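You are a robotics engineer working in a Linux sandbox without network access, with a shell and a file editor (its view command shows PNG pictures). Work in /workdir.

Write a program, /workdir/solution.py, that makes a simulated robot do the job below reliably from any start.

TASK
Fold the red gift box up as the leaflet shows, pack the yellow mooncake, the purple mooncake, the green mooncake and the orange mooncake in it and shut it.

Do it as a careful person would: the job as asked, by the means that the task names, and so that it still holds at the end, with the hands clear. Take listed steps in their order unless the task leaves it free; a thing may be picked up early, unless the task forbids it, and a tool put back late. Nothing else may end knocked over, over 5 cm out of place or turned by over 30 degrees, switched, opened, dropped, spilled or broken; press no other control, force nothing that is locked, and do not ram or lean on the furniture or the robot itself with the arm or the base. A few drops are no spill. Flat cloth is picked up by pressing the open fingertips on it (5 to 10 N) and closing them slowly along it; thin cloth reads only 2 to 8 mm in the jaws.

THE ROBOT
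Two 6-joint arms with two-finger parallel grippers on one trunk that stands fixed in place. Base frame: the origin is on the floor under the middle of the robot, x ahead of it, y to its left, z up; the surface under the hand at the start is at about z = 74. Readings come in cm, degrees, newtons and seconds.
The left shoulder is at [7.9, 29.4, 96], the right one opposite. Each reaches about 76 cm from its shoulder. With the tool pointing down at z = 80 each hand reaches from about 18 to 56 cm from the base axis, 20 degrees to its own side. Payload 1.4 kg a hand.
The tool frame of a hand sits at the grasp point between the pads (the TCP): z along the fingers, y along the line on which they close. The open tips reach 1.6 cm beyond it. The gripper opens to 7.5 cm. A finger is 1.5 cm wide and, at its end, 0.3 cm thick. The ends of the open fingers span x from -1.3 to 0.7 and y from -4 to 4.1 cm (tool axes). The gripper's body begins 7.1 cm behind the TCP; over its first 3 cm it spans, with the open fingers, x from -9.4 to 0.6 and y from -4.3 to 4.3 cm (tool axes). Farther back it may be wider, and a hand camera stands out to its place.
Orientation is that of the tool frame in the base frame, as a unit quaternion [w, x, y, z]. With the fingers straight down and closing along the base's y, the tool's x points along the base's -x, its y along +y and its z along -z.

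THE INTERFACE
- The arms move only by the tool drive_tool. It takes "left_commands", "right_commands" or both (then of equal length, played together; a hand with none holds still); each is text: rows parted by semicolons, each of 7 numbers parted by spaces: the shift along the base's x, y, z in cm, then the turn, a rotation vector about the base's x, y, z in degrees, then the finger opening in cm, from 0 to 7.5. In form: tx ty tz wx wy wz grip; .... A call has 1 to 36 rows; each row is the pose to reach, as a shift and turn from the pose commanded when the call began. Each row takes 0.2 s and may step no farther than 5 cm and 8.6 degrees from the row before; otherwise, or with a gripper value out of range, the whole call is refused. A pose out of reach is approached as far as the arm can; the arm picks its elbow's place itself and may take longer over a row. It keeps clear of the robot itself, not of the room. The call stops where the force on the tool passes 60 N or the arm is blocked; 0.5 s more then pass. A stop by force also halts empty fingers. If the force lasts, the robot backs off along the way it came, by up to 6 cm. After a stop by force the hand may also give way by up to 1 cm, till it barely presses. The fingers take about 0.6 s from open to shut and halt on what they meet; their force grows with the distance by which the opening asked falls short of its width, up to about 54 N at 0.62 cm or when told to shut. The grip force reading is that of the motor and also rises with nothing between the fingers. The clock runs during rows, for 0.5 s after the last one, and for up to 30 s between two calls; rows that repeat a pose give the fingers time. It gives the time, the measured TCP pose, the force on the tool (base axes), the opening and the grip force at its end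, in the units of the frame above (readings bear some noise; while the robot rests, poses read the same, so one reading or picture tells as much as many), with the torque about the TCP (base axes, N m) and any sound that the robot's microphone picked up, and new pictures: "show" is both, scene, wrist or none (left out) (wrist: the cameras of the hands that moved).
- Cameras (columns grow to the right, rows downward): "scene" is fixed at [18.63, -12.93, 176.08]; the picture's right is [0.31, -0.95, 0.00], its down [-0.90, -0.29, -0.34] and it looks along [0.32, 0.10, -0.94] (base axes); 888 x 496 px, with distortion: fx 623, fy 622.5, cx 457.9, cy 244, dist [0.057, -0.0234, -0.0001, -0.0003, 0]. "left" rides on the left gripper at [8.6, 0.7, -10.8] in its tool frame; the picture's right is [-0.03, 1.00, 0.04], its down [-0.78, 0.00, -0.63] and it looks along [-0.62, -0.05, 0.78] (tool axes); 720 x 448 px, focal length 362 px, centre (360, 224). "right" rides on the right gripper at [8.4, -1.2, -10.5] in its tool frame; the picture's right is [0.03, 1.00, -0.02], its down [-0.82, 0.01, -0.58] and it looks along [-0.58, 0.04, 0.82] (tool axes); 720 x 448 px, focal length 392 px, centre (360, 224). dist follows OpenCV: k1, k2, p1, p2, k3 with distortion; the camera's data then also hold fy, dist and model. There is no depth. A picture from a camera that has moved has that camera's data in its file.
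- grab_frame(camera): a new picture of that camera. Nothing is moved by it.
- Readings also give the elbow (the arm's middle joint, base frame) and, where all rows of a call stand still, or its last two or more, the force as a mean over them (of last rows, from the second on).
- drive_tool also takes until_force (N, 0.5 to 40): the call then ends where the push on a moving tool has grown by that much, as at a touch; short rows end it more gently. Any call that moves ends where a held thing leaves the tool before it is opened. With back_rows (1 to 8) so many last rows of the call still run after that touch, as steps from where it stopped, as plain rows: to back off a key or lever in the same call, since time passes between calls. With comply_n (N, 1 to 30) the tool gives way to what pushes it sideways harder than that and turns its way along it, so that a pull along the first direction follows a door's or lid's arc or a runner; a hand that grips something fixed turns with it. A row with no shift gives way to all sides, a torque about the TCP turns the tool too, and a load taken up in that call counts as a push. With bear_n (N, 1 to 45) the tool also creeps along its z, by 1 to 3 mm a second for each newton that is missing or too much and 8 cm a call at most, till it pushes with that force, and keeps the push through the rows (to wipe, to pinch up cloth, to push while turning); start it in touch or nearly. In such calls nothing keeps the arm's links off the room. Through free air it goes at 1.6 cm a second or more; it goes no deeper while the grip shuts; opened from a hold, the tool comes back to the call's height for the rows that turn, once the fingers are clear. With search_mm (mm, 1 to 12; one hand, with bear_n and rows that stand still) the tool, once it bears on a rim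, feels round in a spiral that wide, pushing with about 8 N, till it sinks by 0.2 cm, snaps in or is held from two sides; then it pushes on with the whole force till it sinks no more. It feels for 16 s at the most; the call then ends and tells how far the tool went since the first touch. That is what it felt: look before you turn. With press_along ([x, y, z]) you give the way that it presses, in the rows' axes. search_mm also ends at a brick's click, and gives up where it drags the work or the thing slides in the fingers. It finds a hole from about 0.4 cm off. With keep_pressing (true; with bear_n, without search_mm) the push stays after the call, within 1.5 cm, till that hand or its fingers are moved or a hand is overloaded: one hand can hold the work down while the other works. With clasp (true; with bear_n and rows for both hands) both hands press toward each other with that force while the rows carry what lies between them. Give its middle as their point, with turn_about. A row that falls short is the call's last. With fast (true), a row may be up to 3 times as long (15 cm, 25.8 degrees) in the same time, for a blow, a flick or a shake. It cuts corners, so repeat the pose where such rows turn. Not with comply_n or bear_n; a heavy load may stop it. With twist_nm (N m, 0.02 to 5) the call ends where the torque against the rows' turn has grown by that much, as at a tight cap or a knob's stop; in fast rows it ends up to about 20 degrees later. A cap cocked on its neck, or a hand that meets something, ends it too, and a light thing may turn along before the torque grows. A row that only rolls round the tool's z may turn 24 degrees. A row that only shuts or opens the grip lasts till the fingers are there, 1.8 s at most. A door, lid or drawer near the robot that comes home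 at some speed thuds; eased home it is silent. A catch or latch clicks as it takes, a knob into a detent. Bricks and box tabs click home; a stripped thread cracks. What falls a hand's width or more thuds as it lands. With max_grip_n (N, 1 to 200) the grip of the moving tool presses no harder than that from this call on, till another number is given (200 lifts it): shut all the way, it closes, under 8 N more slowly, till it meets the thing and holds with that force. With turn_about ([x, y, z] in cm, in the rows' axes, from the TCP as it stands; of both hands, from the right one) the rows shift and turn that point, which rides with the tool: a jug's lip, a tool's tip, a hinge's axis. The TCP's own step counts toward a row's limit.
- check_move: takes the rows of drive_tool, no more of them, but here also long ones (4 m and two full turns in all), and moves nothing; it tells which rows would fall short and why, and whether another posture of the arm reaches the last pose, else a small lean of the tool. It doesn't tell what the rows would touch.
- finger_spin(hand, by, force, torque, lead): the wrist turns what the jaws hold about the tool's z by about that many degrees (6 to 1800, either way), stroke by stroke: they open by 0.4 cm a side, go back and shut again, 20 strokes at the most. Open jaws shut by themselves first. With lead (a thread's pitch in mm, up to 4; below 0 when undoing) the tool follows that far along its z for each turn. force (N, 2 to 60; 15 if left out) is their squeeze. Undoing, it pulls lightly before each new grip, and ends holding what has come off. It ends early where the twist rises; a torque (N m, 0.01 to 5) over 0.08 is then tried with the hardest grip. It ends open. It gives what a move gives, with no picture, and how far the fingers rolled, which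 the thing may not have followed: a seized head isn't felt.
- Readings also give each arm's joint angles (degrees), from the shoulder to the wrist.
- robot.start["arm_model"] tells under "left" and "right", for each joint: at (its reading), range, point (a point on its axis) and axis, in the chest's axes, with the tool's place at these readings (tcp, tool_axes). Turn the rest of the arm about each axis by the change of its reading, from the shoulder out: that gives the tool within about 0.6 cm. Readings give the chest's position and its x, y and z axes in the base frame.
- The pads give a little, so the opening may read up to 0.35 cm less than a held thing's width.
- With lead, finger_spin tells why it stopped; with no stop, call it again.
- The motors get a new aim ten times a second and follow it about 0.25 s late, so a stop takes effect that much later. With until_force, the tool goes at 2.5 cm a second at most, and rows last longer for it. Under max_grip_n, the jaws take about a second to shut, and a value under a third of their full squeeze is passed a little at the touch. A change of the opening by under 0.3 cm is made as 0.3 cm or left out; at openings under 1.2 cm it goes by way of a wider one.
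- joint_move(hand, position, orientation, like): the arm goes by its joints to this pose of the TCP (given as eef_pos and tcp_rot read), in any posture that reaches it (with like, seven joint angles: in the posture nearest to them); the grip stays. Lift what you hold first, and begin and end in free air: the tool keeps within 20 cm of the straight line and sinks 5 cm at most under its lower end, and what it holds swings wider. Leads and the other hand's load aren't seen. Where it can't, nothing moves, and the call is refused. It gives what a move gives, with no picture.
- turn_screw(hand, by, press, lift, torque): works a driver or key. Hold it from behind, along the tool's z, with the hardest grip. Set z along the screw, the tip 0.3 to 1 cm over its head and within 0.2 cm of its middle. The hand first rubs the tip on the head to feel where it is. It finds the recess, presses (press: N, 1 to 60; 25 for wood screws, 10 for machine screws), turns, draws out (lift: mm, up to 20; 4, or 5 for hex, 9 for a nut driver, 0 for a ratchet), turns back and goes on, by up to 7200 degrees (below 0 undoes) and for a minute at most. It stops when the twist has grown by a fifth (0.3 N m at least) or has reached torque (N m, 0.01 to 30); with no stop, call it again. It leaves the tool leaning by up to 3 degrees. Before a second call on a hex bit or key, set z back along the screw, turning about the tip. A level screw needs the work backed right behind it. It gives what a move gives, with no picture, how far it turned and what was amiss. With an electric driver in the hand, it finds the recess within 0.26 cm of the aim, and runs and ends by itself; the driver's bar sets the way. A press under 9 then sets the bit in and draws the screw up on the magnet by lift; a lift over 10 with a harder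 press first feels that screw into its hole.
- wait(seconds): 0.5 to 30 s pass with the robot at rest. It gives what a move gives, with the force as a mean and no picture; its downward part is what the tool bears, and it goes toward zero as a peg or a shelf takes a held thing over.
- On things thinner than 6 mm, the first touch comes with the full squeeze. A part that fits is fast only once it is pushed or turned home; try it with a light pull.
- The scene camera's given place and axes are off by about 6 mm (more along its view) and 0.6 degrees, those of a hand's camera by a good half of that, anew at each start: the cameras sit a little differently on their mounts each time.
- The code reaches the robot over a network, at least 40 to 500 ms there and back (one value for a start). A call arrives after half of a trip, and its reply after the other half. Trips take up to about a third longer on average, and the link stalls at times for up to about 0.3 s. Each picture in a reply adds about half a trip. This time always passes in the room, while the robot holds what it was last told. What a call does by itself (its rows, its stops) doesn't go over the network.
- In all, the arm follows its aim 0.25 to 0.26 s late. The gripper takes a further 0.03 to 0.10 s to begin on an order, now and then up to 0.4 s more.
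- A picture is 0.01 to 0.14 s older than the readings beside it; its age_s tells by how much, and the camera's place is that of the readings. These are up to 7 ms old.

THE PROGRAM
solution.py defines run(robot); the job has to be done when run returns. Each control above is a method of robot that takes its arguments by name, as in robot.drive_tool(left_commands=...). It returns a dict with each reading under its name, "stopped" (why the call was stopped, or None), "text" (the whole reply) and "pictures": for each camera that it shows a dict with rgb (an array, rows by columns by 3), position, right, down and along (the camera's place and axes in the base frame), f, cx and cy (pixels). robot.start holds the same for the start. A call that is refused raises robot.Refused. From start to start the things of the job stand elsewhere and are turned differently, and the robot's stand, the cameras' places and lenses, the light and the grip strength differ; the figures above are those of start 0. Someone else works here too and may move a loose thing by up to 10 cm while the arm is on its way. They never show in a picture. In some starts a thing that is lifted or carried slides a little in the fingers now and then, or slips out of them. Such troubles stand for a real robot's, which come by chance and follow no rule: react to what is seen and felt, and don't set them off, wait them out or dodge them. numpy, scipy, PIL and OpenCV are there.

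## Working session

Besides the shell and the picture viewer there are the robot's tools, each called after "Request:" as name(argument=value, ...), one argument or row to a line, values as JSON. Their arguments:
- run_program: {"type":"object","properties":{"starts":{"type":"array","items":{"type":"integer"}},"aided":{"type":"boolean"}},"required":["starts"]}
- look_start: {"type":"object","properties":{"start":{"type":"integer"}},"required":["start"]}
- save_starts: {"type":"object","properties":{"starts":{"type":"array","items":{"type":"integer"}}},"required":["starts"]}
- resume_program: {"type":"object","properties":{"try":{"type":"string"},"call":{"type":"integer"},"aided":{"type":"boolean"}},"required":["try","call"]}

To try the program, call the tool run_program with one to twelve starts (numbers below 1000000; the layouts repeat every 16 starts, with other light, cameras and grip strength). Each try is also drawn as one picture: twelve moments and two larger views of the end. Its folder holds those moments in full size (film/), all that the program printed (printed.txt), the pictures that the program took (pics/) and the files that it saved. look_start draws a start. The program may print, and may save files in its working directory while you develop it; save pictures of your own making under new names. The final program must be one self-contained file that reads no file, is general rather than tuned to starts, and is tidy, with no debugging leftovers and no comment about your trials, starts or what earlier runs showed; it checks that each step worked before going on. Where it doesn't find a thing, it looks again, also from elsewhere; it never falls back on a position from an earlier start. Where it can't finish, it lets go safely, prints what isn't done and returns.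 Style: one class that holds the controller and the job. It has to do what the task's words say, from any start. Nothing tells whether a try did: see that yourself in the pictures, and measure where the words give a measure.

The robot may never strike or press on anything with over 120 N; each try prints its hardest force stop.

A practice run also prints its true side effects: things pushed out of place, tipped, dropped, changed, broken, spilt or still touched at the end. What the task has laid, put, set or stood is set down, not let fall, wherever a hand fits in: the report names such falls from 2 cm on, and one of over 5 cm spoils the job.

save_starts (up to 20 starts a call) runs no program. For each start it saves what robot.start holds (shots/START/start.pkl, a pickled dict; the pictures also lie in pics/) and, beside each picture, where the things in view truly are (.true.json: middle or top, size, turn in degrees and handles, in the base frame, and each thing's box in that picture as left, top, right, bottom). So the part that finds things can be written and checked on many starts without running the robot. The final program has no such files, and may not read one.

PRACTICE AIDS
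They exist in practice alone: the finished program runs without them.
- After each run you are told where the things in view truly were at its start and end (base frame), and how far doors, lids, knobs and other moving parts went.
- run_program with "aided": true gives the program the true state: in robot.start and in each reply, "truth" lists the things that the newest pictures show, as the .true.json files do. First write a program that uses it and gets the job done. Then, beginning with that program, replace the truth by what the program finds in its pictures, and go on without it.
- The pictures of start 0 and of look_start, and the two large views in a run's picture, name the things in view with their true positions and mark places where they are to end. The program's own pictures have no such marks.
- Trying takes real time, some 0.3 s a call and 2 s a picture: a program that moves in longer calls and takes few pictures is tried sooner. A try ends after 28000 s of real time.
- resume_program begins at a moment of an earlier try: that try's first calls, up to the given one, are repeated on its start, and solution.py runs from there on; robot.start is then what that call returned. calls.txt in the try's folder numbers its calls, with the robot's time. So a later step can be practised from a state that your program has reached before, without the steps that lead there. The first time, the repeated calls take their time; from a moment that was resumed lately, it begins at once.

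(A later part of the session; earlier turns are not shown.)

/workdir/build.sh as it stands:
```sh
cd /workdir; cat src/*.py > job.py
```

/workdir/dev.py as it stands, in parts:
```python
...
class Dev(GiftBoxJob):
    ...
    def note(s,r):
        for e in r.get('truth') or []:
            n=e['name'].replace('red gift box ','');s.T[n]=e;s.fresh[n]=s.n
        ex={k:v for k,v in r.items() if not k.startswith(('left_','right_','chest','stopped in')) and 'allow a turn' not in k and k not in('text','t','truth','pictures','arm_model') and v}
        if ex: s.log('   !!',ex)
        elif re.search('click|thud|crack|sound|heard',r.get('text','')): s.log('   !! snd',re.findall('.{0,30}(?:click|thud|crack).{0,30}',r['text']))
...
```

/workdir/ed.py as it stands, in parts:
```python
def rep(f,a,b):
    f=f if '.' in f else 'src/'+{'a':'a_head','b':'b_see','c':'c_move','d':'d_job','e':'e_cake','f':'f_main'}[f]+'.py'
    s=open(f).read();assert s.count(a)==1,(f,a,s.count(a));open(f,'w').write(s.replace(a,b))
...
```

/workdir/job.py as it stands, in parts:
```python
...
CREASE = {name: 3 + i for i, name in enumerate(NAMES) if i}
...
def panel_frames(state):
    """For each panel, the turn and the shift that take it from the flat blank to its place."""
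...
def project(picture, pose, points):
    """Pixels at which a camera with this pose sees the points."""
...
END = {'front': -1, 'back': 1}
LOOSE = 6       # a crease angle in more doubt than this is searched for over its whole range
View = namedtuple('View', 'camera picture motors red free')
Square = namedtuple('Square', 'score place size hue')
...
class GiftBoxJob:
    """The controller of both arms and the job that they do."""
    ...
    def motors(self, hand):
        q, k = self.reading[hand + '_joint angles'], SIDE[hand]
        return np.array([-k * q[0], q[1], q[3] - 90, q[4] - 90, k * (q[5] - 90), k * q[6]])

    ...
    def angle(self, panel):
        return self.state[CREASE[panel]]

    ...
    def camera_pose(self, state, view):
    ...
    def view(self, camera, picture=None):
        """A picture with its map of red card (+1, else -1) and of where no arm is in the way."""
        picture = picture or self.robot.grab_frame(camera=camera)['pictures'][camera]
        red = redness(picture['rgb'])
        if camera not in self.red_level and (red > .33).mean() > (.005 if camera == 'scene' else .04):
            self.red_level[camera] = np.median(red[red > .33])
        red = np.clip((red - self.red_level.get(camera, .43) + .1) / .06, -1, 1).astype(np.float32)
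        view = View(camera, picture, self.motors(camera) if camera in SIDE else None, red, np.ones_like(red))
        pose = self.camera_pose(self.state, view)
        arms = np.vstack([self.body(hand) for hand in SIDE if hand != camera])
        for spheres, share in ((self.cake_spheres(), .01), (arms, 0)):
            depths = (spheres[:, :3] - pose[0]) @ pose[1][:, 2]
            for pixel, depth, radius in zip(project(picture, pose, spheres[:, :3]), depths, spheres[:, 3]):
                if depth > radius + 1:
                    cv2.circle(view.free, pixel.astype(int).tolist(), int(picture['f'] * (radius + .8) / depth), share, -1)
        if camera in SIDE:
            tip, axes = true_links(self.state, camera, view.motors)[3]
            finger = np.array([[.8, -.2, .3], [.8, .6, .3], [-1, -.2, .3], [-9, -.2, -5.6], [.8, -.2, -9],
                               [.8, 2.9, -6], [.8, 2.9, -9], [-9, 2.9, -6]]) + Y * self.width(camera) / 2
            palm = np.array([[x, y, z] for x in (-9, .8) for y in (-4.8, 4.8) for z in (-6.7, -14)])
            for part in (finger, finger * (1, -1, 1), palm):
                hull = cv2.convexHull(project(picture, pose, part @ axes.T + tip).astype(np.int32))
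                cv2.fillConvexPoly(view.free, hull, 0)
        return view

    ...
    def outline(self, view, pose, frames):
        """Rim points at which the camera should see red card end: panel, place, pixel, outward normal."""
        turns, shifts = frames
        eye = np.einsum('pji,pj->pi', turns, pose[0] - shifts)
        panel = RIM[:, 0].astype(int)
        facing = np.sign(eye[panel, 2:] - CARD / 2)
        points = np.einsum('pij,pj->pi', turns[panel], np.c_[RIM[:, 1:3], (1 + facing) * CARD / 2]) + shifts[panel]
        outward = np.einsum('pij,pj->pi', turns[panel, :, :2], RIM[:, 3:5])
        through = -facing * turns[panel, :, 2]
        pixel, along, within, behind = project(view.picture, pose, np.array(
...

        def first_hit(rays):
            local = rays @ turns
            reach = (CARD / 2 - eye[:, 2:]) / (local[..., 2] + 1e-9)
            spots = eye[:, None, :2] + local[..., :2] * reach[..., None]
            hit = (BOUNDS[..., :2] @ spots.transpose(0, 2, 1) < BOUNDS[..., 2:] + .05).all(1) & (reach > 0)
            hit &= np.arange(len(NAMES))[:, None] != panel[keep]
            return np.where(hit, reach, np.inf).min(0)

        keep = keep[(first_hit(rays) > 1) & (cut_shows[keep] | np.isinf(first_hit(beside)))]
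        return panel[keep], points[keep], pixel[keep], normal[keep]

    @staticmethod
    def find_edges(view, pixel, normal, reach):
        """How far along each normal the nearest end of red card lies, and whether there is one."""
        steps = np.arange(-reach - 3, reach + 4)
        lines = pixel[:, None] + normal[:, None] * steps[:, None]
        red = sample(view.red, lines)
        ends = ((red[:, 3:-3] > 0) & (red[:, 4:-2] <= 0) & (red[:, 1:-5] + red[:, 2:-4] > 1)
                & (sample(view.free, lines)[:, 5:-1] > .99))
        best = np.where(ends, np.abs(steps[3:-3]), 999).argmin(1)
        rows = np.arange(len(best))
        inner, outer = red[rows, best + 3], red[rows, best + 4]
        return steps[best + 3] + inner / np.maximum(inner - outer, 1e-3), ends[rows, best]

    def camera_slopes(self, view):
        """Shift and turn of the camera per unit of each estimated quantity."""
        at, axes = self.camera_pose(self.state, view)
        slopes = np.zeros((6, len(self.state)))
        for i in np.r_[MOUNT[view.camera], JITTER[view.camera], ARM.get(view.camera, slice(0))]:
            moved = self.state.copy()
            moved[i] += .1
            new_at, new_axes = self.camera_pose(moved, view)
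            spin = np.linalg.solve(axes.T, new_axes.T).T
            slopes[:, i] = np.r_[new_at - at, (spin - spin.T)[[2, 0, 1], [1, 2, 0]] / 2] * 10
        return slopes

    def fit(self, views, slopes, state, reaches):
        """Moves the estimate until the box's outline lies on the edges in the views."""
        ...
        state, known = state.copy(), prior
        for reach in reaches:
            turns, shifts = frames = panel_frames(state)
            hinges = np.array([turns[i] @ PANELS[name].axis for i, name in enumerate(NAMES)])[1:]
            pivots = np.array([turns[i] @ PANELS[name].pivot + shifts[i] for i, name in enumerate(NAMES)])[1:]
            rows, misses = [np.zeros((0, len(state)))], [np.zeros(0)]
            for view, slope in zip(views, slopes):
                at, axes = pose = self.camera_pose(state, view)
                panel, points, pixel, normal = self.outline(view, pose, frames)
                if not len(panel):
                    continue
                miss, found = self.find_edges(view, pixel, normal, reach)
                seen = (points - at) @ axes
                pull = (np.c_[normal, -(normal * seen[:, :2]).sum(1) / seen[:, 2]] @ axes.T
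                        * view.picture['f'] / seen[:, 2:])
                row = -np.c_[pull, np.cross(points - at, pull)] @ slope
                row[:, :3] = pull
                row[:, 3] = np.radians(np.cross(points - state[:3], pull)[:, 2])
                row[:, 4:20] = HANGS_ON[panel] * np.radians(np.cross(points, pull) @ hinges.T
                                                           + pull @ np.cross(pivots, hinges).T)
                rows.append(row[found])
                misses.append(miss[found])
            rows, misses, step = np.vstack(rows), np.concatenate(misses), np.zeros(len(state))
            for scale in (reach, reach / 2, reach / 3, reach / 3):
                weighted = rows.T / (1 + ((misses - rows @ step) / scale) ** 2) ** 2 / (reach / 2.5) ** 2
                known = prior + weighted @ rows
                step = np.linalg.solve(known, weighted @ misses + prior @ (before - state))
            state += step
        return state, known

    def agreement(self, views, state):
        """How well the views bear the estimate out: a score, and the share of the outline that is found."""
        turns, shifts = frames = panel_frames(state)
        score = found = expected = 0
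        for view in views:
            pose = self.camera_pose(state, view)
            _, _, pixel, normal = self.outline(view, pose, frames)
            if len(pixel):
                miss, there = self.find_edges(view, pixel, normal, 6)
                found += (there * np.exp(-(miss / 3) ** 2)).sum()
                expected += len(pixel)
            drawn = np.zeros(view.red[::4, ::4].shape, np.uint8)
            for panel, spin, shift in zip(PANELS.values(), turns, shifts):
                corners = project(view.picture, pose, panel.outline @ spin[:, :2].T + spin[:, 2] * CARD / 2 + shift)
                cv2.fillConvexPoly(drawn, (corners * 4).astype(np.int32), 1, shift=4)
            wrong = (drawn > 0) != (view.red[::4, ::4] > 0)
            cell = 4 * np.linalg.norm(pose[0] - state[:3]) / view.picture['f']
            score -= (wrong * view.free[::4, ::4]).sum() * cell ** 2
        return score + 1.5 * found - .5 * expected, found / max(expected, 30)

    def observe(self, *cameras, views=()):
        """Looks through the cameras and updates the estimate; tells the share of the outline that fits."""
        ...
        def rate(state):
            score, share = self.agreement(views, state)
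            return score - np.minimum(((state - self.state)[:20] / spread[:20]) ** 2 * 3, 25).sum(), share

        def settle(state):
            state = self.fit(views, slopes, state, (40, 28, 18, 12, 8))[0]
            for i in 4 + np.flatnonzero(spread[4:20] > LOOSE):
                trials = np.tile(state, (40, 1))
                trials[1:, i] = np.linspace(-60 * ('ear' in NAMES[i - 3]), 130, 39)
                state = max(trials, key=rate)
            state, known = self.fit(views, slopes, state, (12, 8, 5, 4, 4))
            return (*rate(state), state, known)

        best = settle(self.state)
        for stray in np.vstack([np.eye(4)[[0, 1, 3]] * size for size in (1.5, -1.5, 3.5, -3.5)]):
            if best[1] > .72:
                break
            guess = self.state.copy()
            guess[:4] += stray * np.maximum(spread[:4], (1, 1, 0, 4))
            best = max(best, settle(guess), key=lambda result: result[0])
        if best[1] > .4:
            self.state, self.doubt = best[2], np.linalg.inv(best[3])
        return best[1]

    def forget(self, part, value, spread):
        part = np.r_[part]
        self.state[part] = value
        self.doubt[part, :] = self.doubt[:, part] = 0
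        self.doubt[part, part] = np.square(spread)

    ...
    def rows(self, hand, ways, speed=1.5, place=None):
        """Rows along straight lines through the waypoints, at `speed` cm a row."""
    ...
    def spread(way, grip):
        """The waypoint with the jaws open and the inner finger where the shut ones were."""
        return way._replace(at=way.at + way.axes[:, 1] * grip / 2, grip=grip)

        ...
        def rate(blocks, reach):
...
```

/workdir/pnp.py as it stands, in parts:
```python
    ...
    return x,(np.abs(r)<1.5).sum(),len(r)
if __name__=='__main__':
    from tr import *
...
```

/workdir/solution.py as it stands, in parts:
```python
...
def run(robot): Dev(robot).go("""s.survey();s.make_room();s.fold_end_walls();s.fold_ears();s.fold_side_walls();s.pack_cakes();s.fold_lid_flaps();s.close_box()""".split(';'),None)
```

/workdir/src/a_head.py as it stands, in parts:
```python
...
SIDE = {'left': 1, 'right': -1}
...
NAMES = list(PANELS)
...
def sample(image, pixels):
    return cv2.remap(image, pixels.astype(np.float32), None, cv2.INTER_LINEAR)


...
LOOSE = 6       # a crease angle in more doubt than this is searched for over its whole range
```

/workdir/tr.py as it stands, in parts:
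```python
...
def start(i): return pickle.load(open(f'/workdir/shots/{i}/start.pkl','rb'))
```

View /workdir/v/m.png

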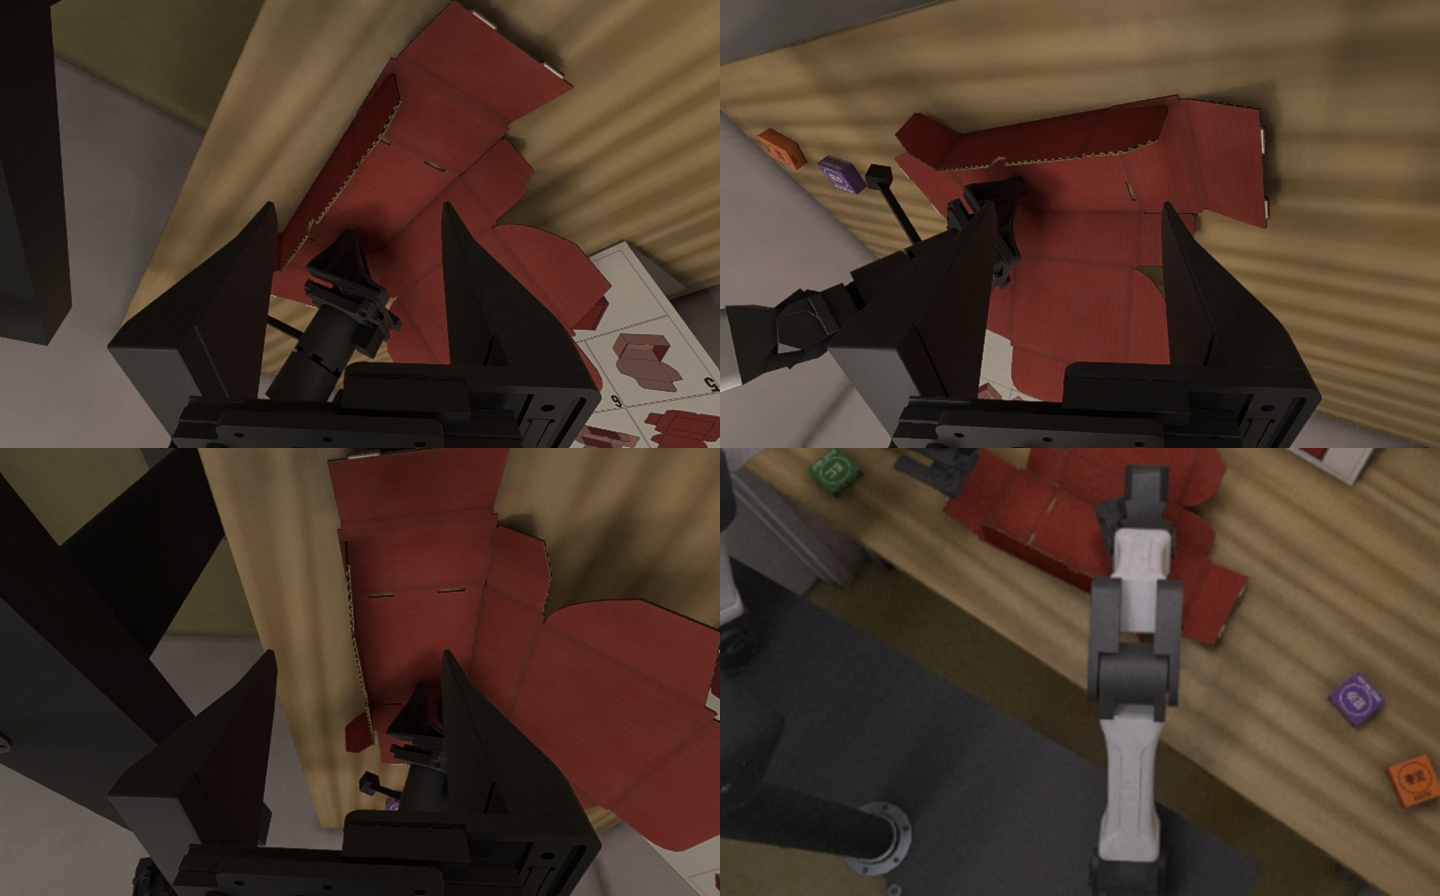

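```bash
cd /workdir && ls *.py | tr '\n' ' '; cat sim.py; grep -l 'obs' t*.py; for d in runs/0[6-9]*; do n=$(ls $d/obs*.pkl 2>/dev/null| wc -l); [ $n -gt 3 ] && echo -n "$d:$n "; done
```

```text
col.py dev.py ed.py job.py lib.py mont.py old_d_job.py old_d_job2.py pnp.py rp.py sim.py solution.py t1.py t10.py t11.py t12.py t13.py t14.py t15.py t16.py t17.py t18.py t2.py t3.py t4.py t5.py t6.py t7.py t8.py t9.py tr.py vis.py from job import *
import traceback,tr
np.set_printoptions(suppress=True,linewidth=220,precision=1)
def fm(v): return ','.join('%.1f'%x for x in v)
class R: pass
class Sim(GiftBoxJob):
    def __init__(s,place=(44,0,74,0),**ang):
        r=R();r.start=tr.start(0);s.aim=None;r.Refused=KeyError
        super().__init__(r);s.state[:4]=place;s.leaflet=np.array([80,0,74,0.]);s.warn=[];s.set(**ang)
        for h in SIDE: s.aim[h]=s.solve(h,Way((33,34,97),tool(0,15)),WORLD)
    def set(s,**ang):
        for n,i in CREASE.items():
            a=''.join(x[0] for x in n.split()) if n!='lid' else 'lid'
            if a in ang: s.state[i]=ang[a]
            if n[:4] in('left','righ') and a[1:] in ang: s.state[i]=ang[a[1:]]
    def motors(s,h): return s.aim[h] if s.aim else super().motors(h)
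    def width(s,h): return s.grip[h]
    def put(s,h,way,tips=False):
        m=s.solve(h,way);s.aim[h]=m;s.grip[h]=way.grip if way.grip is not None else s.grip[h];at,ax=s.tip(h)
        c=s.clearance(h,m,s.grip[h],s.obstacles(h),0 if tips else 9)
        return np.r_[np.linalg.norm(at-way.at),np.linalg.norm(turn_of(ax@way.axes.T)),c]
    def gaps(s,h,skip=2.0):
        "gap of the hand (without the last cm of the fingers) to each panel"
        b=s.body(h);tip,ax=true_links(s.state,h,s.aim[h])[3];b=b[(b[:,:3]-tip)@ax[:,2]<-skip]
        T,S=panel_frames(s.state);o={}
        for i,n in enumerate(NAMES):
            l=(b[:,:3]-S[i])@T[i];out=np.maximum((BOUNDS[i,:,:2]@l[:,:2].T-BOUNDS[i,:,2:]).max(0),0)
            o[n]=(np.hypot(out,l[:,2]-.15)-.15-b[:,3]).min()
        return o
    def near(s,h,lim=.3,skip=2.0): return ' '.join('%s:%.1f'%(''.join(x[0] for x in n.split()),g) for n,g in s.gaps(h,skip).items() if g<lim)
    def solve(s,h,way,place=None):
        m=super().solve(h,way,place);at,ax=s.tip(h,m,place)
        s.miss=np.maximum(getattr(s,'miss',0),[np.linalg.norm(at-way.at),np.linalg.norm(turn_of(ax@way.axes.T))]);return m
    def play(s,h,rows,**k):
        who='>'.join(f.name for f in traceback.extract_stack() if f.name not in('play','move','<module>','<lambda>','attempt'))
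        ob=s.obstacles(h);c=np.min([s.clearance(h,m,g,ob,0 if who.endswith('travel') else 9) for m,g,_ in rows[::2]+rows[-1:]],0)
        w=' '.join('%s:%.1f'%(n,v) for n,v in zip(('arm','card','table','trunk','leaf'),c) if v<(.3 if n!='card' or who.endswith('travel') else -9))
        if s.miss[0]>.3 or s.miss[1]>5: w+=' miss %.1fcm %.0fdeg'%tuple(s.miss)
        if getattr(s,'watch',None) and not who.endswith('travel'):
            o={}
            for r in rows:
                s.aim[h],s.grip[h]=r[:2]
                for n,g in s.gaps(h).items(): o[n]=min(g,o.get(n,9))
            w+=''.join(' %s:%.1f'%(''.join(x[0] for x in n.split()),g) for n,g in o.items() if g<1.2 and re.search(s.watch,n))
        if w: s.warn.append('%s %s %s'%(who,h[0],w))
        s.miss=np.zeros(2);s.aim[h],s.grip[h],s.push[h]=rows[-1]
    def settle(s,h): pass
    def view(s,*a): pass
    def observe(s,*a,**k): s.doubt=np.diag(np.minimum(np.diag(s.doubt),1));return .9
    def dwell(s,*a): pass
t15.py
t16.py
t6.py
runs/067_start0:6 runs/068_start0:8 runs/069_start0:10 runs/070_start0:26 runs/071_start0:22 runs/086_start0:5 runs/087_start0:18 runs/089_start0:18 runs/091_start0:5 runs/094_start0:4 runs/096_start10:10 runs/096_start14:23 runs/096_start3:35 runs/096_start4:13 
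```

```bash
cd /workdir && cat t16.py | head -40; cat ed.py; cat tr.py | head -30
```

```text
from job import *
import pickle,tr,glob
class R: pass
r=R();r.start=tr.start(0);s=GiftBoxJob(r);tiles=[]
for f in sorted(glob.glob('runs/070_start0/obs*.pkl')):
    d=pickle.load(open(f,'rb'));n=f[-7:-4]
    if int(n)>350: break
    s.__dict__.update({k:v for k,v in pickle.load(open('runs/070_start0/at%s.pkl'%n,'rb')).items() if k in('state','red_level')});s.reading=d['reading']
    for c,p in d['views']:
        if c=='scene': continue
        p=dict(p,rgb=cv2.imdecode(p['rgb'],1));v=s.view(c,p);pose=s.camera_pose(s.state,v)
        for k in(1,-1):
          for y0 in (9.3,22.9):
            g=np.stack(np.meshgrid(k*(y0+np.arange(-1.5,1.5,.02)),np.arange(-6.5,6.5,.02),indexing='ij'),-1)[...,::-1]
            P=np.concatenate([g,np.full(g.shape[:2]+(1,),.3)],-1)@turn(Z*s.state[3]).T+s.state[:3]
            px=project(p,pose,P);dist=np.linalg.norm(P[75,325]-pose[0])
            if sample(v.free,px).mean()>.97 and (y0<10 or int(n)<200): tiles.append((y0,dist,sample(p['rgb'],px)))
T=[[t[2].copy() for t in sorted([t for t in tiles if t[0]==y],key=lambda t:t[1])[:3]] for y in(9.3,22.9)]
for t in T[0]+T[1]:
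    for y in range(0,150,25): t[y,:12]=255;t[y,-12:]=255
cv2.imwrite('v/m.png',np.vstack(T[0]+T[1])[...,::-1])
def rep(f,a,b):
    f=f if '.' in f else 'src/'+{'a':'a_head','b':'b_see','c':'c_move','d':'d_job','e':'e_cake','f':'f_main'}[f]+'.py'
    s=open(f).read();assert s.count(a)==1,(f,a,s.count(a));open(f,'w').write(s.replace(a,b))
def fn(f,name,b):
    import re
    f=f if '.' in f else 'src/'+{'a':'a_head','b':'b_see','c':'c_move','d':'d_job','e':'e_cake','f':'f_main'}[f]+'.py'
    s=open(f).read();m=re.search(r'^    def %s\(.*?\n(?=\n*(    def |    @|    # ---|\S|\Z))'%name,s,re.S|re.M);assert m,name
    open(f,'w').write(s[:m.start()]+b.strip('\n')+'\n'*bool(b)+s[m.end()+(not b):])
import json,pickle,numpy as np
def truth(i):
    T={}
    for c in ['scene','right','left']:
        d=json.load(open(f'/workdir/shots/{i}/pics/000_{c}.true.json'))
        for k,v in d.items():
            if isinstance(v,list):
                for e in v: T[e['name']]=e
    return T
def start(i): return pickle.load(open(f'/workdir/shots/{i}/start.pkl','rb'))
```

```bash
cd /workdir && cat > ev.py <<'EOF'
"estimator on saved observations: as recorded (A) and with a wrong expectation for the loose creases (B)"
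import os;os.environ['OMP_NUM_THREADS']=os.environ['OPENBLAS_NUM_THREADS']='1'
import sys,pickle,glob,tr,time
from job import *
from multiprocessing import Pool
cv2.setNumThreads(0)
def ab(n): return ''.join(x[0] for x in n.split()) if n!='lid' else 'lid'
class R: pass
r=R();r.start=tr.start(0)
def load(f):
    s=GiftBoxJob(r);d=pickle.load(open(f,'rb'))
    for k in('state','doubt','reading','cakes','red_level'): setattr(s,k,d[k])
    return s,d,[s.view(c,dict(p,rgb=cv2.imdecode(p['rgb'],1))) for c,p in d['views']]
def one(f):
    out=[]
    for mode in 'AB':
        s,d,V=load(f);sd=np.sqrt(np.diag(s.doubt));T={n:d['T'][n]['now'] for n in CREASE if n in d['T']}
        if d['T'].get('red gift box',{}).get('tilt',0)>5: break
        loose=[n for n in T if sd[CREASE[n]]>10 and (n!='lid' or s.angle(n)>30)]
        if sd[CREASE['lid']]>10 and s.angle('lid')==0: s.forget(CREASE['lid'],0,2)
        if not loose: break
        if mode=='B':
            for n in loose: s.state[CREASE[n]]=T[n]+(50 if T[n]<50 else -50)*(1 if 'ear' in n or 'wing' in n or 'tuck' in n else .5)
        sh=s.observe(views=V);sd2=np.sqrt(np.diag(s.doubt))
        out+=[(mode,f[5:8]+'.'+f.split('start')[1].replace('/obs',':')[:-4],ab(n),s.angle(n),T[n],sd2[CREASE[n]],sh,n in loose) for n in T if sd[CREASE[n]]>2]
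    return out
if __name__=='__main__':
    F=[f for p in sys.argv[1:] for f in sorted(glob.glob('runs/%s*/obs*.pkl'%p))];t=time.time()
    O=[x for o in Pool(2).map(one,F,1) for x in o]
    for m in 'AB':
        for lo in (1,0):
            E=np.array([abs(x[3]-x[4]) for x in O if x[0]==m and x[7]==lo]);print(m,'loose' if lo else 'other',len(E),'med %.1f >5: %d >12: %d'%(np.median(E),(E>5).sum(),(E>12).sum()),'unsure',sum(x[5]>4 for x in O if x[0]==m and x[7]==lo))
        print('  ',' | '.join('%s %s=%.0f%s(%.0f)'%(x[1],x[2],x[3],'?'*int(x[5]>4),x[4]) for x in O if x[0]==m and abs(x[3]-x[4])>8)[:1800])
    print('%.0fs'%(time.time()-t))
EOF
sh build.sh; python3 ev.py 069 070 071 087 089 091 094 095 096
```

```text
A loose 95 med 3.7 >5: 42 >12: 29 unsure 40
A other 162 med 0.8 >5: 6 >12: 3 unsure 49
   071.0:705 llw=91(24) | 071.0:778 tf=112(47) | 087.0:405 llw=23?(0) | 087.0:713 tf=125?(55) | 089.0:405 llw=23?(0) | 089.0:724 tf=117(60) | 091.0:704 lid=53?(9) | 091.0:724 lid=89?(6) | 091.0:724 tf=91?(54) | 091.0:727 lid=89?(6) | 091.0:727 tf=91?(54) | 091.0:730 lid=89?(6) | 094.0:734 lid=93?(55) | 094.0:734 tf=91?(51) | 094.0:737 lid=74(55) | 094.0:737 tf=87(51) | 095.0:738 lid=78(92) | 096.3:353 lfe=86?(5) | 096.3:356 lfe=86?(5) | 096.3:359 lfe=98?(5) | 096.3:403 lfe=97?(3) | 096.3:403 rfe=90?(5) | 096.3:406 lfe=97?(3) | 096.3:406 rfe=90?(5) | 096.3:409 lfe=97?(3) | 096.3:409 rfe=98?(5) | 096.3:427 lfe=97?(3) | 096.3:440 fw=98(87) | 096.3:440 lfe=-15?(3) | 096.3:440 rfe=100?(5) | 096.3:440 riw=12?(23) | 096.3:454 fw=96?(87) | 096.3:454 lfe=-12?(3) | 096.3:454 rfe=100?(5) | 096.3:454 riw=15?(23) | 096.3:465 rfe=100?(5)
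B loose 95 med 11.8 >5: 49 >12: 47 unsure 47
B other 162 med 0.9 >5: 7 >12: 2 unsure 50
   070.0:228 lfe=5?(-45) | 070.0:228 rfe=2?(-45) | 070.0:288 rfe=35?(87) | 070.0:306 rbe=55?(88) | 070.0:332 lfe=31(88) | 070.0:360 lwt=24?(1) | 070.0:360 liw=2?(23) | 071.0:459 rwt=17(1) | 071.0:459 riw=11(23) | 071.0:705 llw=92(24) | 071.0:747 rlw=60?(103) | 071.0:778 tf=112(47) | 087.0:405 llw=23?(0) | 087.0:405 rfe=35?(87) | 087.0:435 rwt=22(1) | 087.0:435 riw=5(23) | 087.0:682 rlw=60?(103) | 087.0:713 tf=142?(55) | 089.0:405 llw=23?(0) | 089.0:405 rfe=35?(87) | 089.0:438 rwt=18(1) | 089.0:438 riw=8(23) | 089.0:693 rlw=63?(103) | 089.0:724 tf=22?(60) | 091.0:704 lid=34?(9) | 091.0:724 lid=31?(6) | 091.0:724 tf=4?(54) | 091.0:727 lid=31?(6) | 091.0:727 tf=4?(54) | 091.0:730 lid=31?(6) | 094.0:734 tf=18?(51) | 095.0:738 lid=140?(92) | 095.0:738 tf=38?(88) | 096.3:259 lfe=5?(-45) | 096.3:259 rfe=3?(-45) | 096.3:353 lfe=53?(5) | 096.3:356 lfe=54?(5) | 096.3:359 lfe=50(5) | 096.3:403 lfe=53?(3) | 096.3:403 rfe=54?(5) | 096.3:406 lfe=53?(3) | 096.3:406 rfe=56?(5) | 096.3:409 lfe=53?(3) | 096.3:409 rfe=50(5) | 096.3:427 lfe=50?(3) | 096.3:427 rbe=55?(93) | 096.3:440 fw=98(87) | 096.3:440 lfe=-15?(3) | 096.3:440 rfe=50?(5) | 096.3:454 fw=98?(87) | 096.3:454 lfe=-9?(3) | 096.3:454 rfe=45?(5) | 096.3:465 rfe=45?(5)
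45s
```

```bash
cd /workdir && cat > so.py <<'EOF'
"show saved observations (run.start:call ...) with the estimate drawn (prefix - : no drawing)"
from ev import *
ims=[]
for a in sys.argv[1:]:
    m=re.match(r'(-?)(\d+)\.(\d+):(\d+)(\w*)',a);s,d,V=load('runs/%s_start%s/obs%03d.pkl'%(m[2],m[3],int(m[4])))
    if not m[1]: s.observe(views=V)
    for v in V:
        if m[5] and v.camera[0] not in m[5]: continue
        pose=s.camera_pose(s.state,v);im=v.picture['rgb'][...,::-1].copy();im=(255*(im/255.)**.75).astype(np.uint8)
        k=2.5 if v.camera=='scene' else 1;c=project(v.picture,pose,s.state[:3]+(4,0,4)) if k>1 else np.array([360,224.])
        M=np.array([[k,0,360-k*c[0]],[0,k,224-k*c[1]]]);im=cv2.warpAffine(im,M,(720,448),flags=cv2.INTER_CUBIC)
        if not m[1]:
            for p in s.outline(v,pose,panel_frames(s.state))[2]: cv2.circle(im,(M@np.r_[p,1]).round().astype(int).tolist(),1,(255,255,0),-1)
        cv2.putText(im,a,(5,20),0,.6,(255,255,255),2);ims.append(im)
while len(ims)%2: ims.append(0*ims[0])
cv2.imwrite('v/m.png',np.vstack([np.hstack(ims[i:i+2]) for i in range(0,len(ims),2)]))
EOF
python3 so.py -089.0:724 -095.0:738 -071.0:705
```

```text
(no output)
```

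View /workdir/v/m.png

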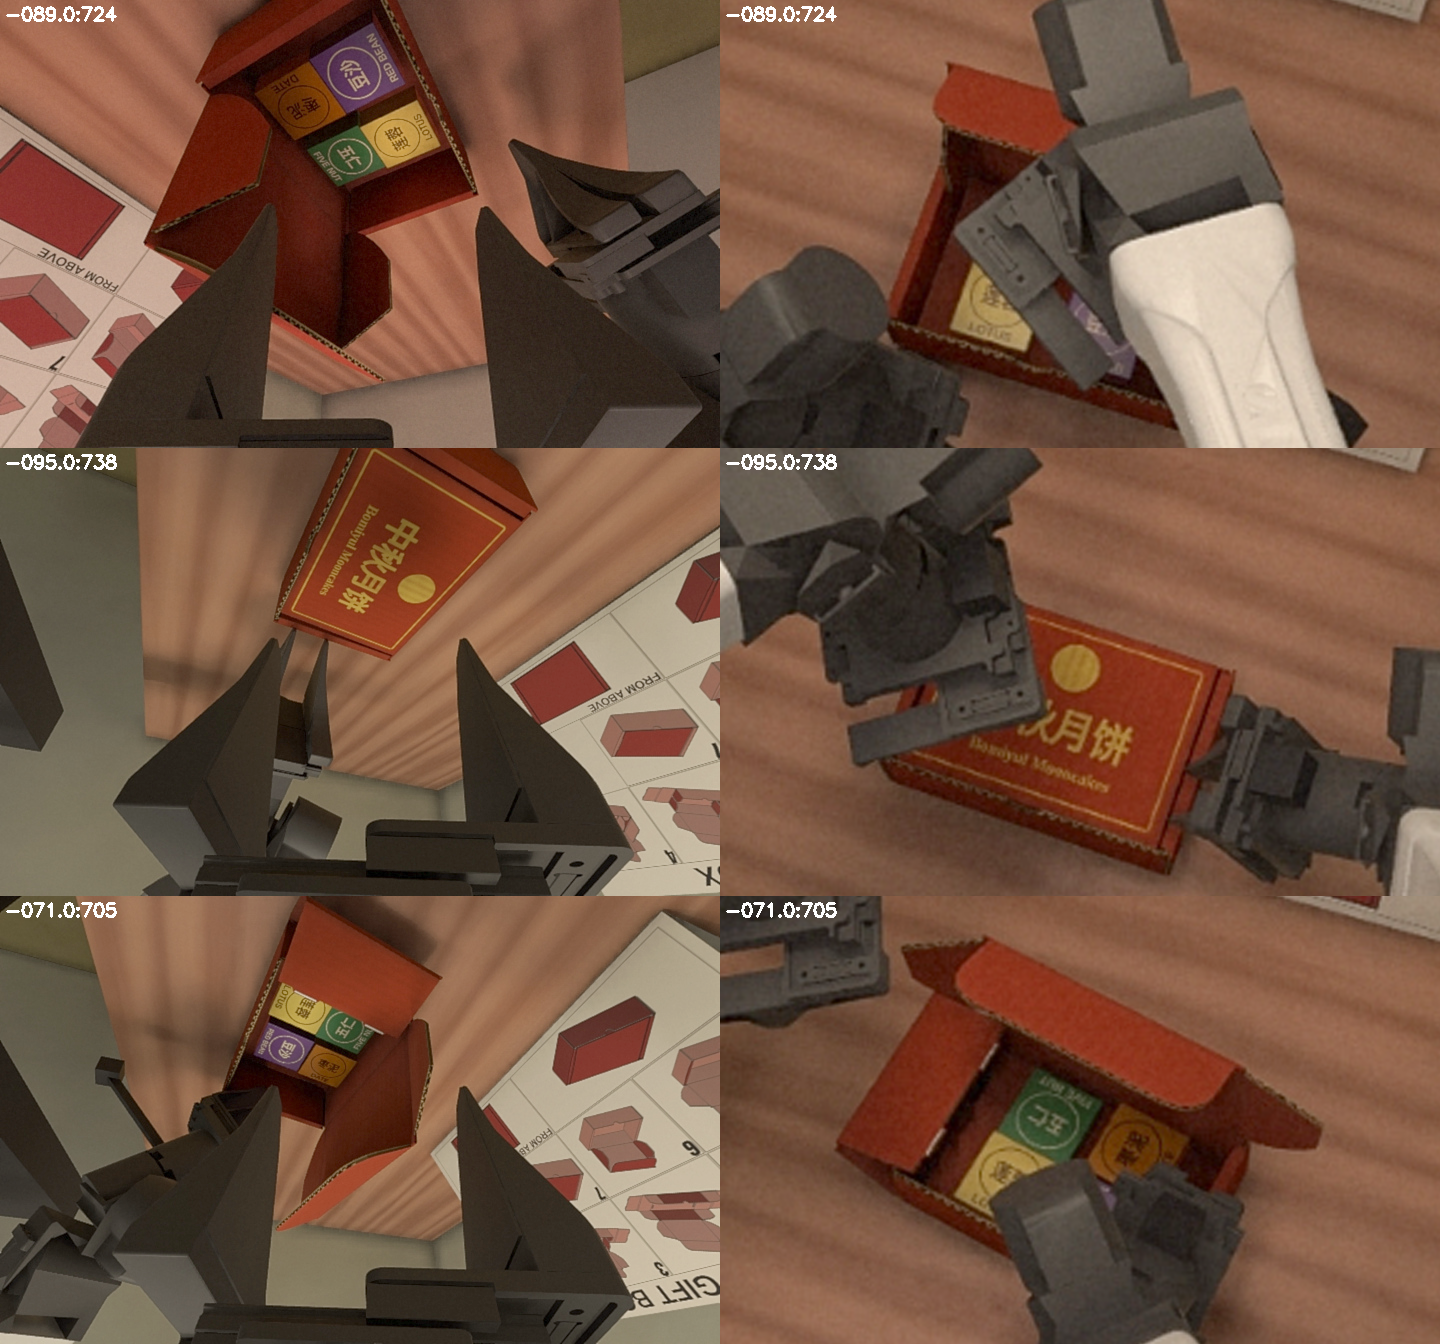

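```bash
cd /workdir && cp -r src src_096 && python3 - <<'EOF'
from ed import *
rep('b',"View = namedtuple('View', 'camera picture motors red free')","View = namedtuple('View', 'camera picture motors red shade free')")
rep('b',"""        view = View(camera, picture, self.motors(camera) if camera in SIDE else None, red, np.ones_like(red))
""","""        shade = np.log(cv2.GaussianBlur(picture['rgb'][..., 0].astype(np.float32), (0, 0), .9) + 20)
        view = View(camera, picture, self.motors(camera) if camera in SIDE else None, red, shade, np.ones_like(red))
""")
rep('b','''"""Rim points at which the camera should see red card end: panel, place, pixel, outward normal."""''',
'''"""Rim points in view: panel, place, pixel, outward normal, and whether red ends there or just changes its shade."""''')
rep('b',"""            return np.where(hit, reach, np.inf).min(0)

        keep = keep[(first_hit(rays) > 1) & (cut_shows[keep] | np.isinf(first_hit(beside)))]
        return panel[keep], points[keep], pixel[keep], normal[keep]
""","""            return np.where(hit, reach, np.inf)

        beyond = hits(beside)
        ends = cut_shows[keep] | np.isinf(beyond.min(0))
        askew = np.abs((turns[beyond.argmin(0), :, 2] * through[keep]).sum(1)) < .85
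        shows = (hits(rays).min(0) > 1) & (ends | askew)
        keep = keep[shows]
        return panel[keep], points[keep], pixel[keep], normal[keep], ends[shows]
""")
rep('b',"def first_hit(rays):","def hits(rays):")
rep('b',"""                panel, points, pixel, normal = self.outline(view, pose, frames)""","""                panel, points, pixel, normal, ends = self.outline(view, pose, frames)""")
rep('b',"""                rows.append(row[found])
                misses.append(miss[found])""","""                rows.append(row[found & ends])
                misses.append(miss[found & ends])""")
rep('b',"""            _, _, pixel, normal = self.outline(view, pose, frames)
            if len(pixel):
                miss, there = self.find_edges(view, pixel, normal, 6)
                found += (there * np.exp(-(miss / 3) ** 2)).sum()
                expected += len(pixel)
""","""            _, _, pixel, normal, ends = self.outline(view, pose, frames)
            if len(pixel):
                miss, there = self.find_edges(view, pixel, normal, 6)
                found += (there * np.exp(-(miss / 3) ** 2))[ends].sum()
                expected += ends.sum()
                score += SW * (self.find_shading(view, pixel, normal) - SB)[~ends].sum()
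""")
rep('b',"""    def camera_slopes(self, view):""",'''    @staticmethod
    def find_shading(view, pixel, normal):
        """How clearly, from 0 to 1, the brightness changes across each rim point."""
        steps = np.arange(-4.5, 5)
        lines = pixel[:, None] + normal[:, None] * steps[:, None]
        shade = sum(sample(view.shade, lines + normal[:, None, ::-1] * (aside, -aside)) for aside in (-2, 0, 2)) / 3
        change = np.clip(np.abs(shade[:, 3:] - shade[:, :-3]) / SE - .3, 0, 1)
        return (change * np.exp(-((steps[3:] - 1.5) / SR) ** 2)).max(1)

    def camera_slopes(self, view):''')
rep('b',"""            for i in 4 + np.flatnonzero(spread[4:20] > LOOSE):
                trials = np.tile(state, (40, 1))
                trials[1:, i] = np.linspace(-60 * ('ear' in NAMES[i - 3]), 130, 39)
                state = max(trials, key=rate)
            state, known = self.fit(views, slopes, state, (12, 8, 5, 4, 4))
            return (*rate(state), state, known)
""","""            scatter = {}
            for i in 4 + np.flatnonzero(spread[4:20] > LOOSE):
                trials = np.tile(state, (44, 1))
                trials[1:, i] = np.linspace(-60 * ('ear' in NAMES[i - 3]), 126, 43)
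                scores = np.array([rate(trial)[0] for trial in trials])
                state = trials[scores.argmax()]
                scatter[i] = np.sqrt(np.average((trials[:, i] - state[i]) ** 2, weights=np.exp((scores - scores.max()) / ST)) + 4)
            state, known = self.fit(views, slopes, state, (8, 5, 4, 4))
            return (*rate(state), state, known, scatter)
""")
rep('b',"""            self.state, self.doubt = best[2], np.linalg.inv(best[3])
""","""            self.state, self.doubt = best[2], np.linalg.inv(best[3])
            for i, scatter in best[4].items():
                if scatter > LOOSE or scatter ** 2 < self.doubt[i, i]:
                    self.forget(i, self.state[i], min(scatter, 25))
""")
rep('b',"""            return score - np.minimum(((state - self.state)[:20] / spread[:20]) ** 2 * 3, 25).sum(), share""",
"""            return score - SP * np.log1p(((state - self.state)[:20] / spread[:20]) ** 2 / 2).sum(), share""")
open('src/a_head.py','a').write("import os\nSW,SB,SE,SR,ST,SP=eval(os.environ.get('P','1,.35,.12,4,2,4'))\n")
EOF
sh build.sh; sed -i "s/if d\['T'\].get('red gift box',{}).get('tilt',0)>5: break/if d['T'].get('red gift box',{}).get('tilt',0)>5 or '071_start0\/obs7' in f: break/" ev.py;  python3 ev.py 069 070 071 087 089 091 094 095 096
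```

```text
A loose 91 med 1.8 >5: 29 >12: 15 unsure 22
A other 155 med 0.8 >5: 8 >12: 1 unsure 49
   070.0:360 rfe=95?(87) | 071.0:361 rfe=95?(87) | 091.0:704 lid=53?(9) | 091.0:724 lid=89?(6) | 091.0:724 tf=91?(54) | 091.0:727 lid=89?(6) | 091.0:727 tf=91?(54) | 091.0:730 lid=89?(6) | 094.0:734 tf=61(51) | 095.0:738 lid=78(92) | 096.3:359 lfe=98?(5) | 096.3:403 lfe=97?(3) | 096.3:406 lfe=97?(3) | 096.3:409 lfe=87?(3) | 096.3:409 rfe=104?(5) | 096.3:427 lfe=97?(3) | 096.3:440 fw=98?(87) | 096.3:440 lfe=-6(3) | 096.3:440 riw=13(23) | 096.3:454 fw=96?(87) | 096.3:454 lfe=-12(3) | 096.3:454 rfe=100?(5) | 096.3:465 rfe=86?(5)
B loose 91 med 1.8 >5: 30 >12: 28 unsure 31
B other 155 med 0.8 >5: 7 >12: 1 unsure 48
   070.0:228 lfe=5?(-45) | 070.0:360 rfe=95?(87) | 071.0:361 lwt=25?(1) | 071.0:361 liw=2(23) | 071.0:459 rwt=20(1) | 071.0:459 riw=8(23) | 087.0:435 rwt=25?(1) | 087.0:435 riw=2(23) | 087.0:682 rlw=59?(103) | 087.0:713 tf=131?(55) | 089.0:438 rwt=24(1) | 089.0:438 riw=3(23) | 091.0:704 lid=34?(9) | 091.0:724 lid=31?(6) | 091.0:724 tf=4?(54) | 091.0:727 lid=31?(6) | 091.0:727 tf=4?(54) | 091.0:730 lid=31?(6) | 094.0:734 tf=15(51) | 095.0:738 lid=140(92) | 095.0:738 tf=39(88) | 096.3:259 lfe=2?(-45) | 096.3:403 lfe=53?(3) | 096.3:409 lfe=53?(3) | 096.3:409 rfe=50?(5) | 096.3:427 lfe=47?(3) | 096.3:440 fw=98(87) | 096.3:440 lfe=-15(3) | 096.3:454 fw=96?(87) | 096.3:454 lfe=-12(3) | 096.3:454 rfe=42?(5) | 096.3:465 rfe=42?(5)
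46s
```

```bash
cd /workdir && python3 so.py 095.0:738 096.3:440rl 096.3:409r 096.3:359l
```

```text
(no output)
```

View /workdir/v/m.png

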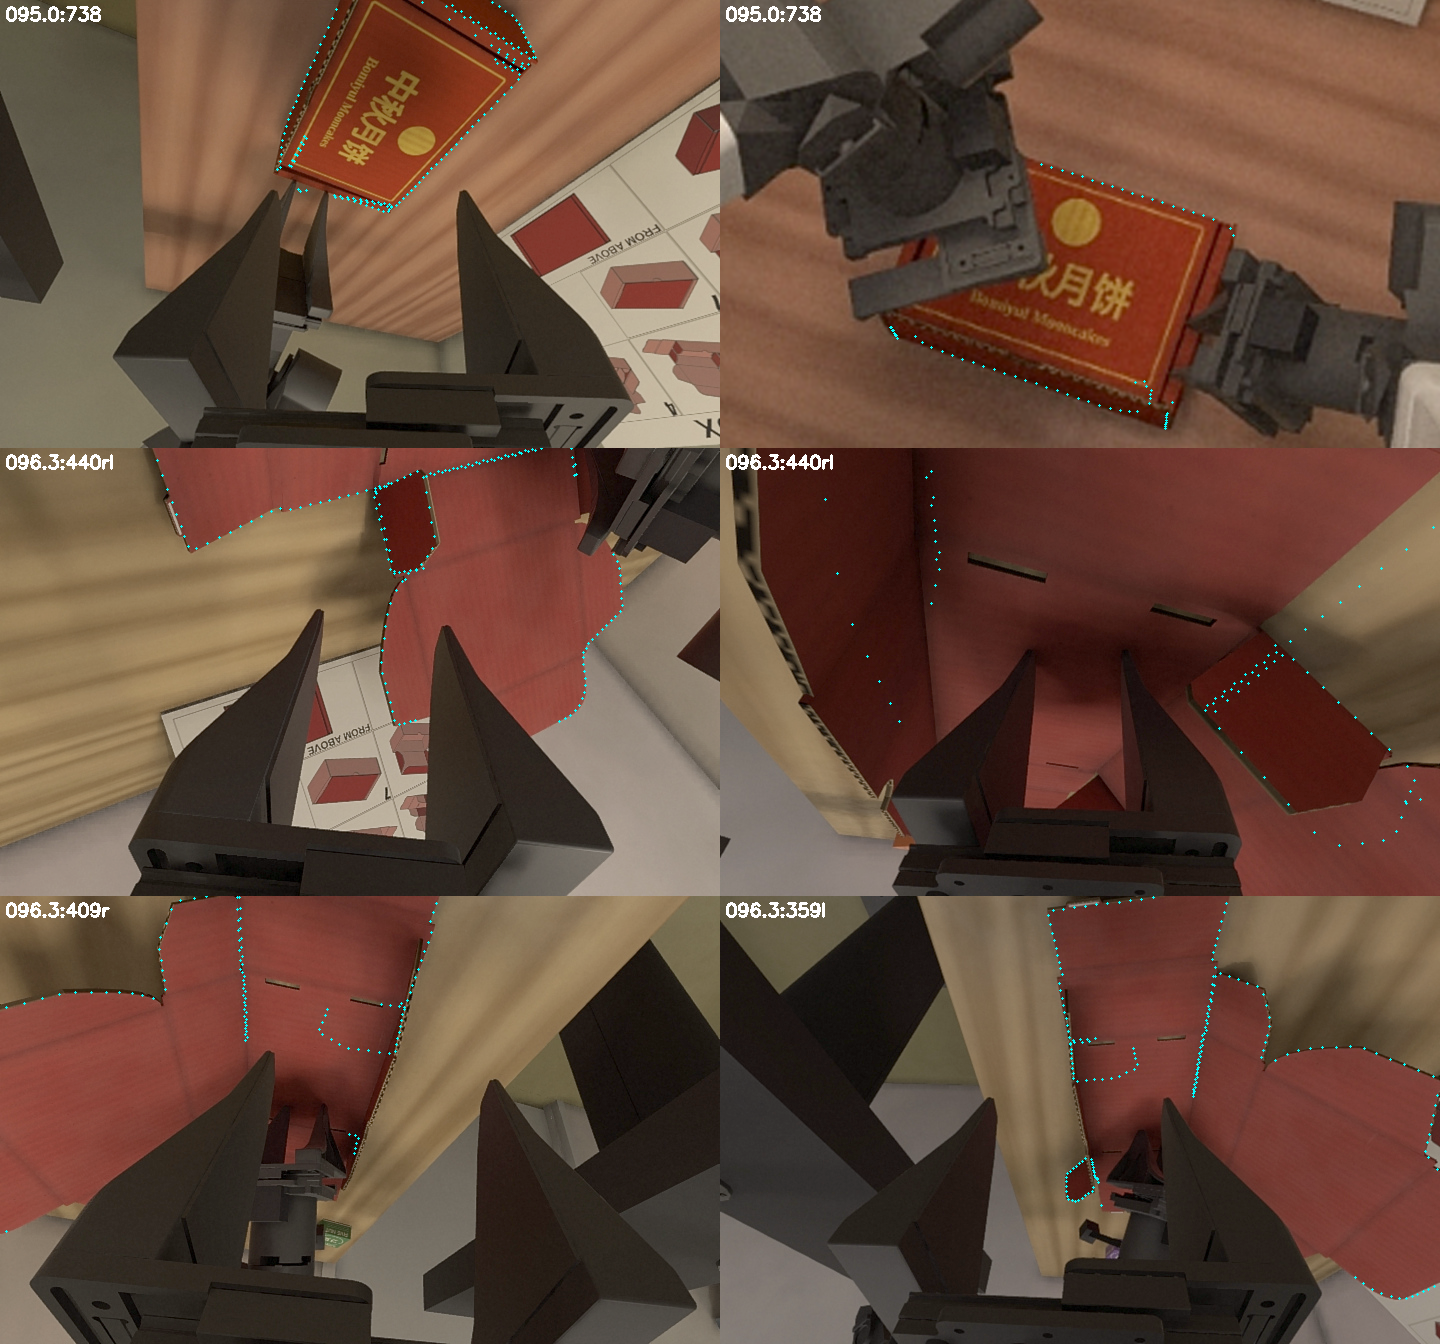

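```bash
cd /workdir && python3 - <<'EOF'
from ed import *
rep('b',"""            for i in 4 + np.flatnonzero(spread[4:20] > LOOSE):
                trials = np.tile(state, (44, 1))
                trials[1:, i] = np.linspace(-60 * ('ear' in NAMES[i - 3]), 126, 43)
""","""            for i in 4 + np.flatnonzero(spread[4:20] > 3):
                angles = np.arange(*TRAVEL.get(NAMES[i - 3].split()[-1], (0, 126)), 3.)
                angles = angles[np.abs(angles - self.state[i]) < (200 if spread[i] > LOOSE else 18)]
                trials = np.tile(state, (len(angles) + 1, 1))
                trials[1:, i] = angles
""")
rep('b',"""                scatter[i] = np.sqrt(np.average((trials[:, i] - state[i]) ** 2, weights=np.exp((scores - scores.max()) / ST)) + 4)
""","""                if spread[i] > LOOSE or abs(state[i] - self.state[i]) > LOOSE:
                    scatter[i] = np.sqrt(np.average((trials[:, i] - state[i]) ** 2, weights=np.exp((scores - scores.max()) / ST)) + 4)
""")
rep('a',"LOOSE = 6 ","TRAVEL = {'ear': (-60, 126), 'lid': (0, 94), 'flap': (0, 106)}      # where other than 0 to 126\nLOOSE = 6 ")
s=open('ev.py').read()
s=s.replace("'unsure',","'sure-wrong',sum(x[5]<=4 and abs(x[3]-x[4])>8 for x in O if x[0]==m and x[7]==lo),'unsure',").replace("        print('  ',' | '","        if 'P' not in os.environ: print('  ',' | '")
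open('ev.py','w').write(s)
EOF
sh build.sh; for p in 1,.35,.12,4,2,4 1,.55,.12,4,2,4 1.5,.55,.12,5,3,4 1.5,.65,.1,5,3,4 1.5,.5,.16,5,3,4; do echo $p; P=$p python3 ev.py 069 070 071 087 089 094 095 096; done
```

```text
1,.35,.12,4,2,4
A loose 85 med 1.7 >5: 21 >12: 9 sure-wrong 4 unsure 15
A other 142 med 0.8 >5: 8 >12: 2 sure-wrong 2 unsure 35
B loose 85 med 1.7 >5: 21 >12: 17 sure-wrong 9 unsure 26
B other 142 med 0.8 >5: 6 >12: 2 sure-wrong 1 unsure 36
42s
1,.55,.12,4,2,4
A loose 85 med 1.7 >5: 20 >12: 8 sure-wrong 4 unsure 14
A other 142 med 0.8 >5: 9 >12: 2 sure-wrong 2 unsure 36
B loose 85 med 1.7 >5: 22 >12: 16 sure-wrong 9 unsure 28
B other 142 med 0.8 >5: 9 >12: 3 sure-wrong 1 unsure 39
40s
1.5,.55,.12,5,3,4
A loose 85 med 1.7 >5: 20 >12: 7 sure-wrong 4 unsure 17
A other 142 med 0.8 >5: 8 >12: 2 sure-wrong 2 unsure 37
B loose 85 med 1.7 >5: 23 >12: 14 sure-wrong 5 unsure 33
B other 142 med 0.8 >5: 10 >12: 4 sure-wrong 1 unsure 38
46s
1.5,.65,.1,5,3,4
A loose 85 med 1.6 >5: 21 >12: 8 sure-wrong 2 unsure 18
A other 142 med 0.8 >5: 9 >12: 3 sure-wrong 2 unsure 38
B loose 85 med 1.6 >5: 21 >12: 11 sure-wrong 3 unsure 30
B other 142 med 0.8 >5: 9 >12: 5 sure-wrong 1 unsure 38
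46s
1.5,.5,.16,5,3,4
A loose 85 med 1.7 >5: 20 >12: 7 sure-wrong 4 unsure 19
A other 142 med 0.8 >5: 9 >12: 2 sure-wrong 2 unsure 38
B loose 85 med 1.9 >5: 23 >12: 16 sure-wrong 5 unsure 31
B other 142 med 0.8 >5: 9 >12: 3 sure-wrong 2 unsure 36
45s
```

```bash
cd /workdir && sed -i "s/'1,.35,.12,4,2,4'/'1.5,.62,.11,5,3,4'/" src/a_head.py && sh build.sh && python3 ev.py 069 070 071 087 089 094 095 096
```

```text
A loose 85 med 1.6 >5: 21 >12: 8 sure-wrong 3 unsure 18
A other 142 med 0.8 >5: 9 >12: 3 sure-wrong 2 unsure 38
   070.0:360 rfe=96?(87) | 070.0:360 rbe=96?(88) | 071.0:361 rfe=102?(87) | 071.0:361 rbe=96?(88) | 095.0:738 lid=78(92) | 096.3:403 lfe=90?(3) | 096.3:406 lfe=90?(3) | 096.3:409 lfe=90?(3) | 096.3:409 rfe=109?(5) | 096.3:427 lfe=90?(3) | 096.3:440 fw=98(87) | 096.3:440 lfe=-15(3) | 096.3:440 riw=13(23) | 096.3:454 fw=99?(87) | 096.3:454 lfe=-11(3) | 096.3:465 rfe=84?(5)
B loose 85 med 1.6 >5: 21 >12: 12 sure-wrong 4 unsure 30
B other 142 med 0.8 >5: 9 >12: 4 sure-wrong 1 unsure 38
   070.0:228 lfe=5?(-45) | 070.0:360 rfe=99?(87) | 070.0:360 rbe=96?(88) | 071.0:361 rfe=96?(87) | 071.0:361 rbe=96?(88) | 087.0:435 rwt=27?(1) | 087.0:435 riw=1(23) | 087.0:682 rlw=62?(103) | 089.0:438 rwt=26?(1) | 089.0:438 riw=1(23) | 094.0:734 tf=62?(51) | 095.0:738 lid=66(92) | 096.3:259 lfe=6?(-45) | 096.3:403 lfe=45?(3) | 096.3:409 lfe=45?(3) | 096.3:427 lfe=45?(3) | 096.3:440 fw=98?(87) | 096.3:440 lfe=-6(3) | 096.3:440 lbe=60?(85) | 096.3:440 rfe=45?(5) | 096.3:454 fw=99?(87) | 096.3:454 lfe=-16(3) | 096.3:465 rfe=15?(5)
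48s
```

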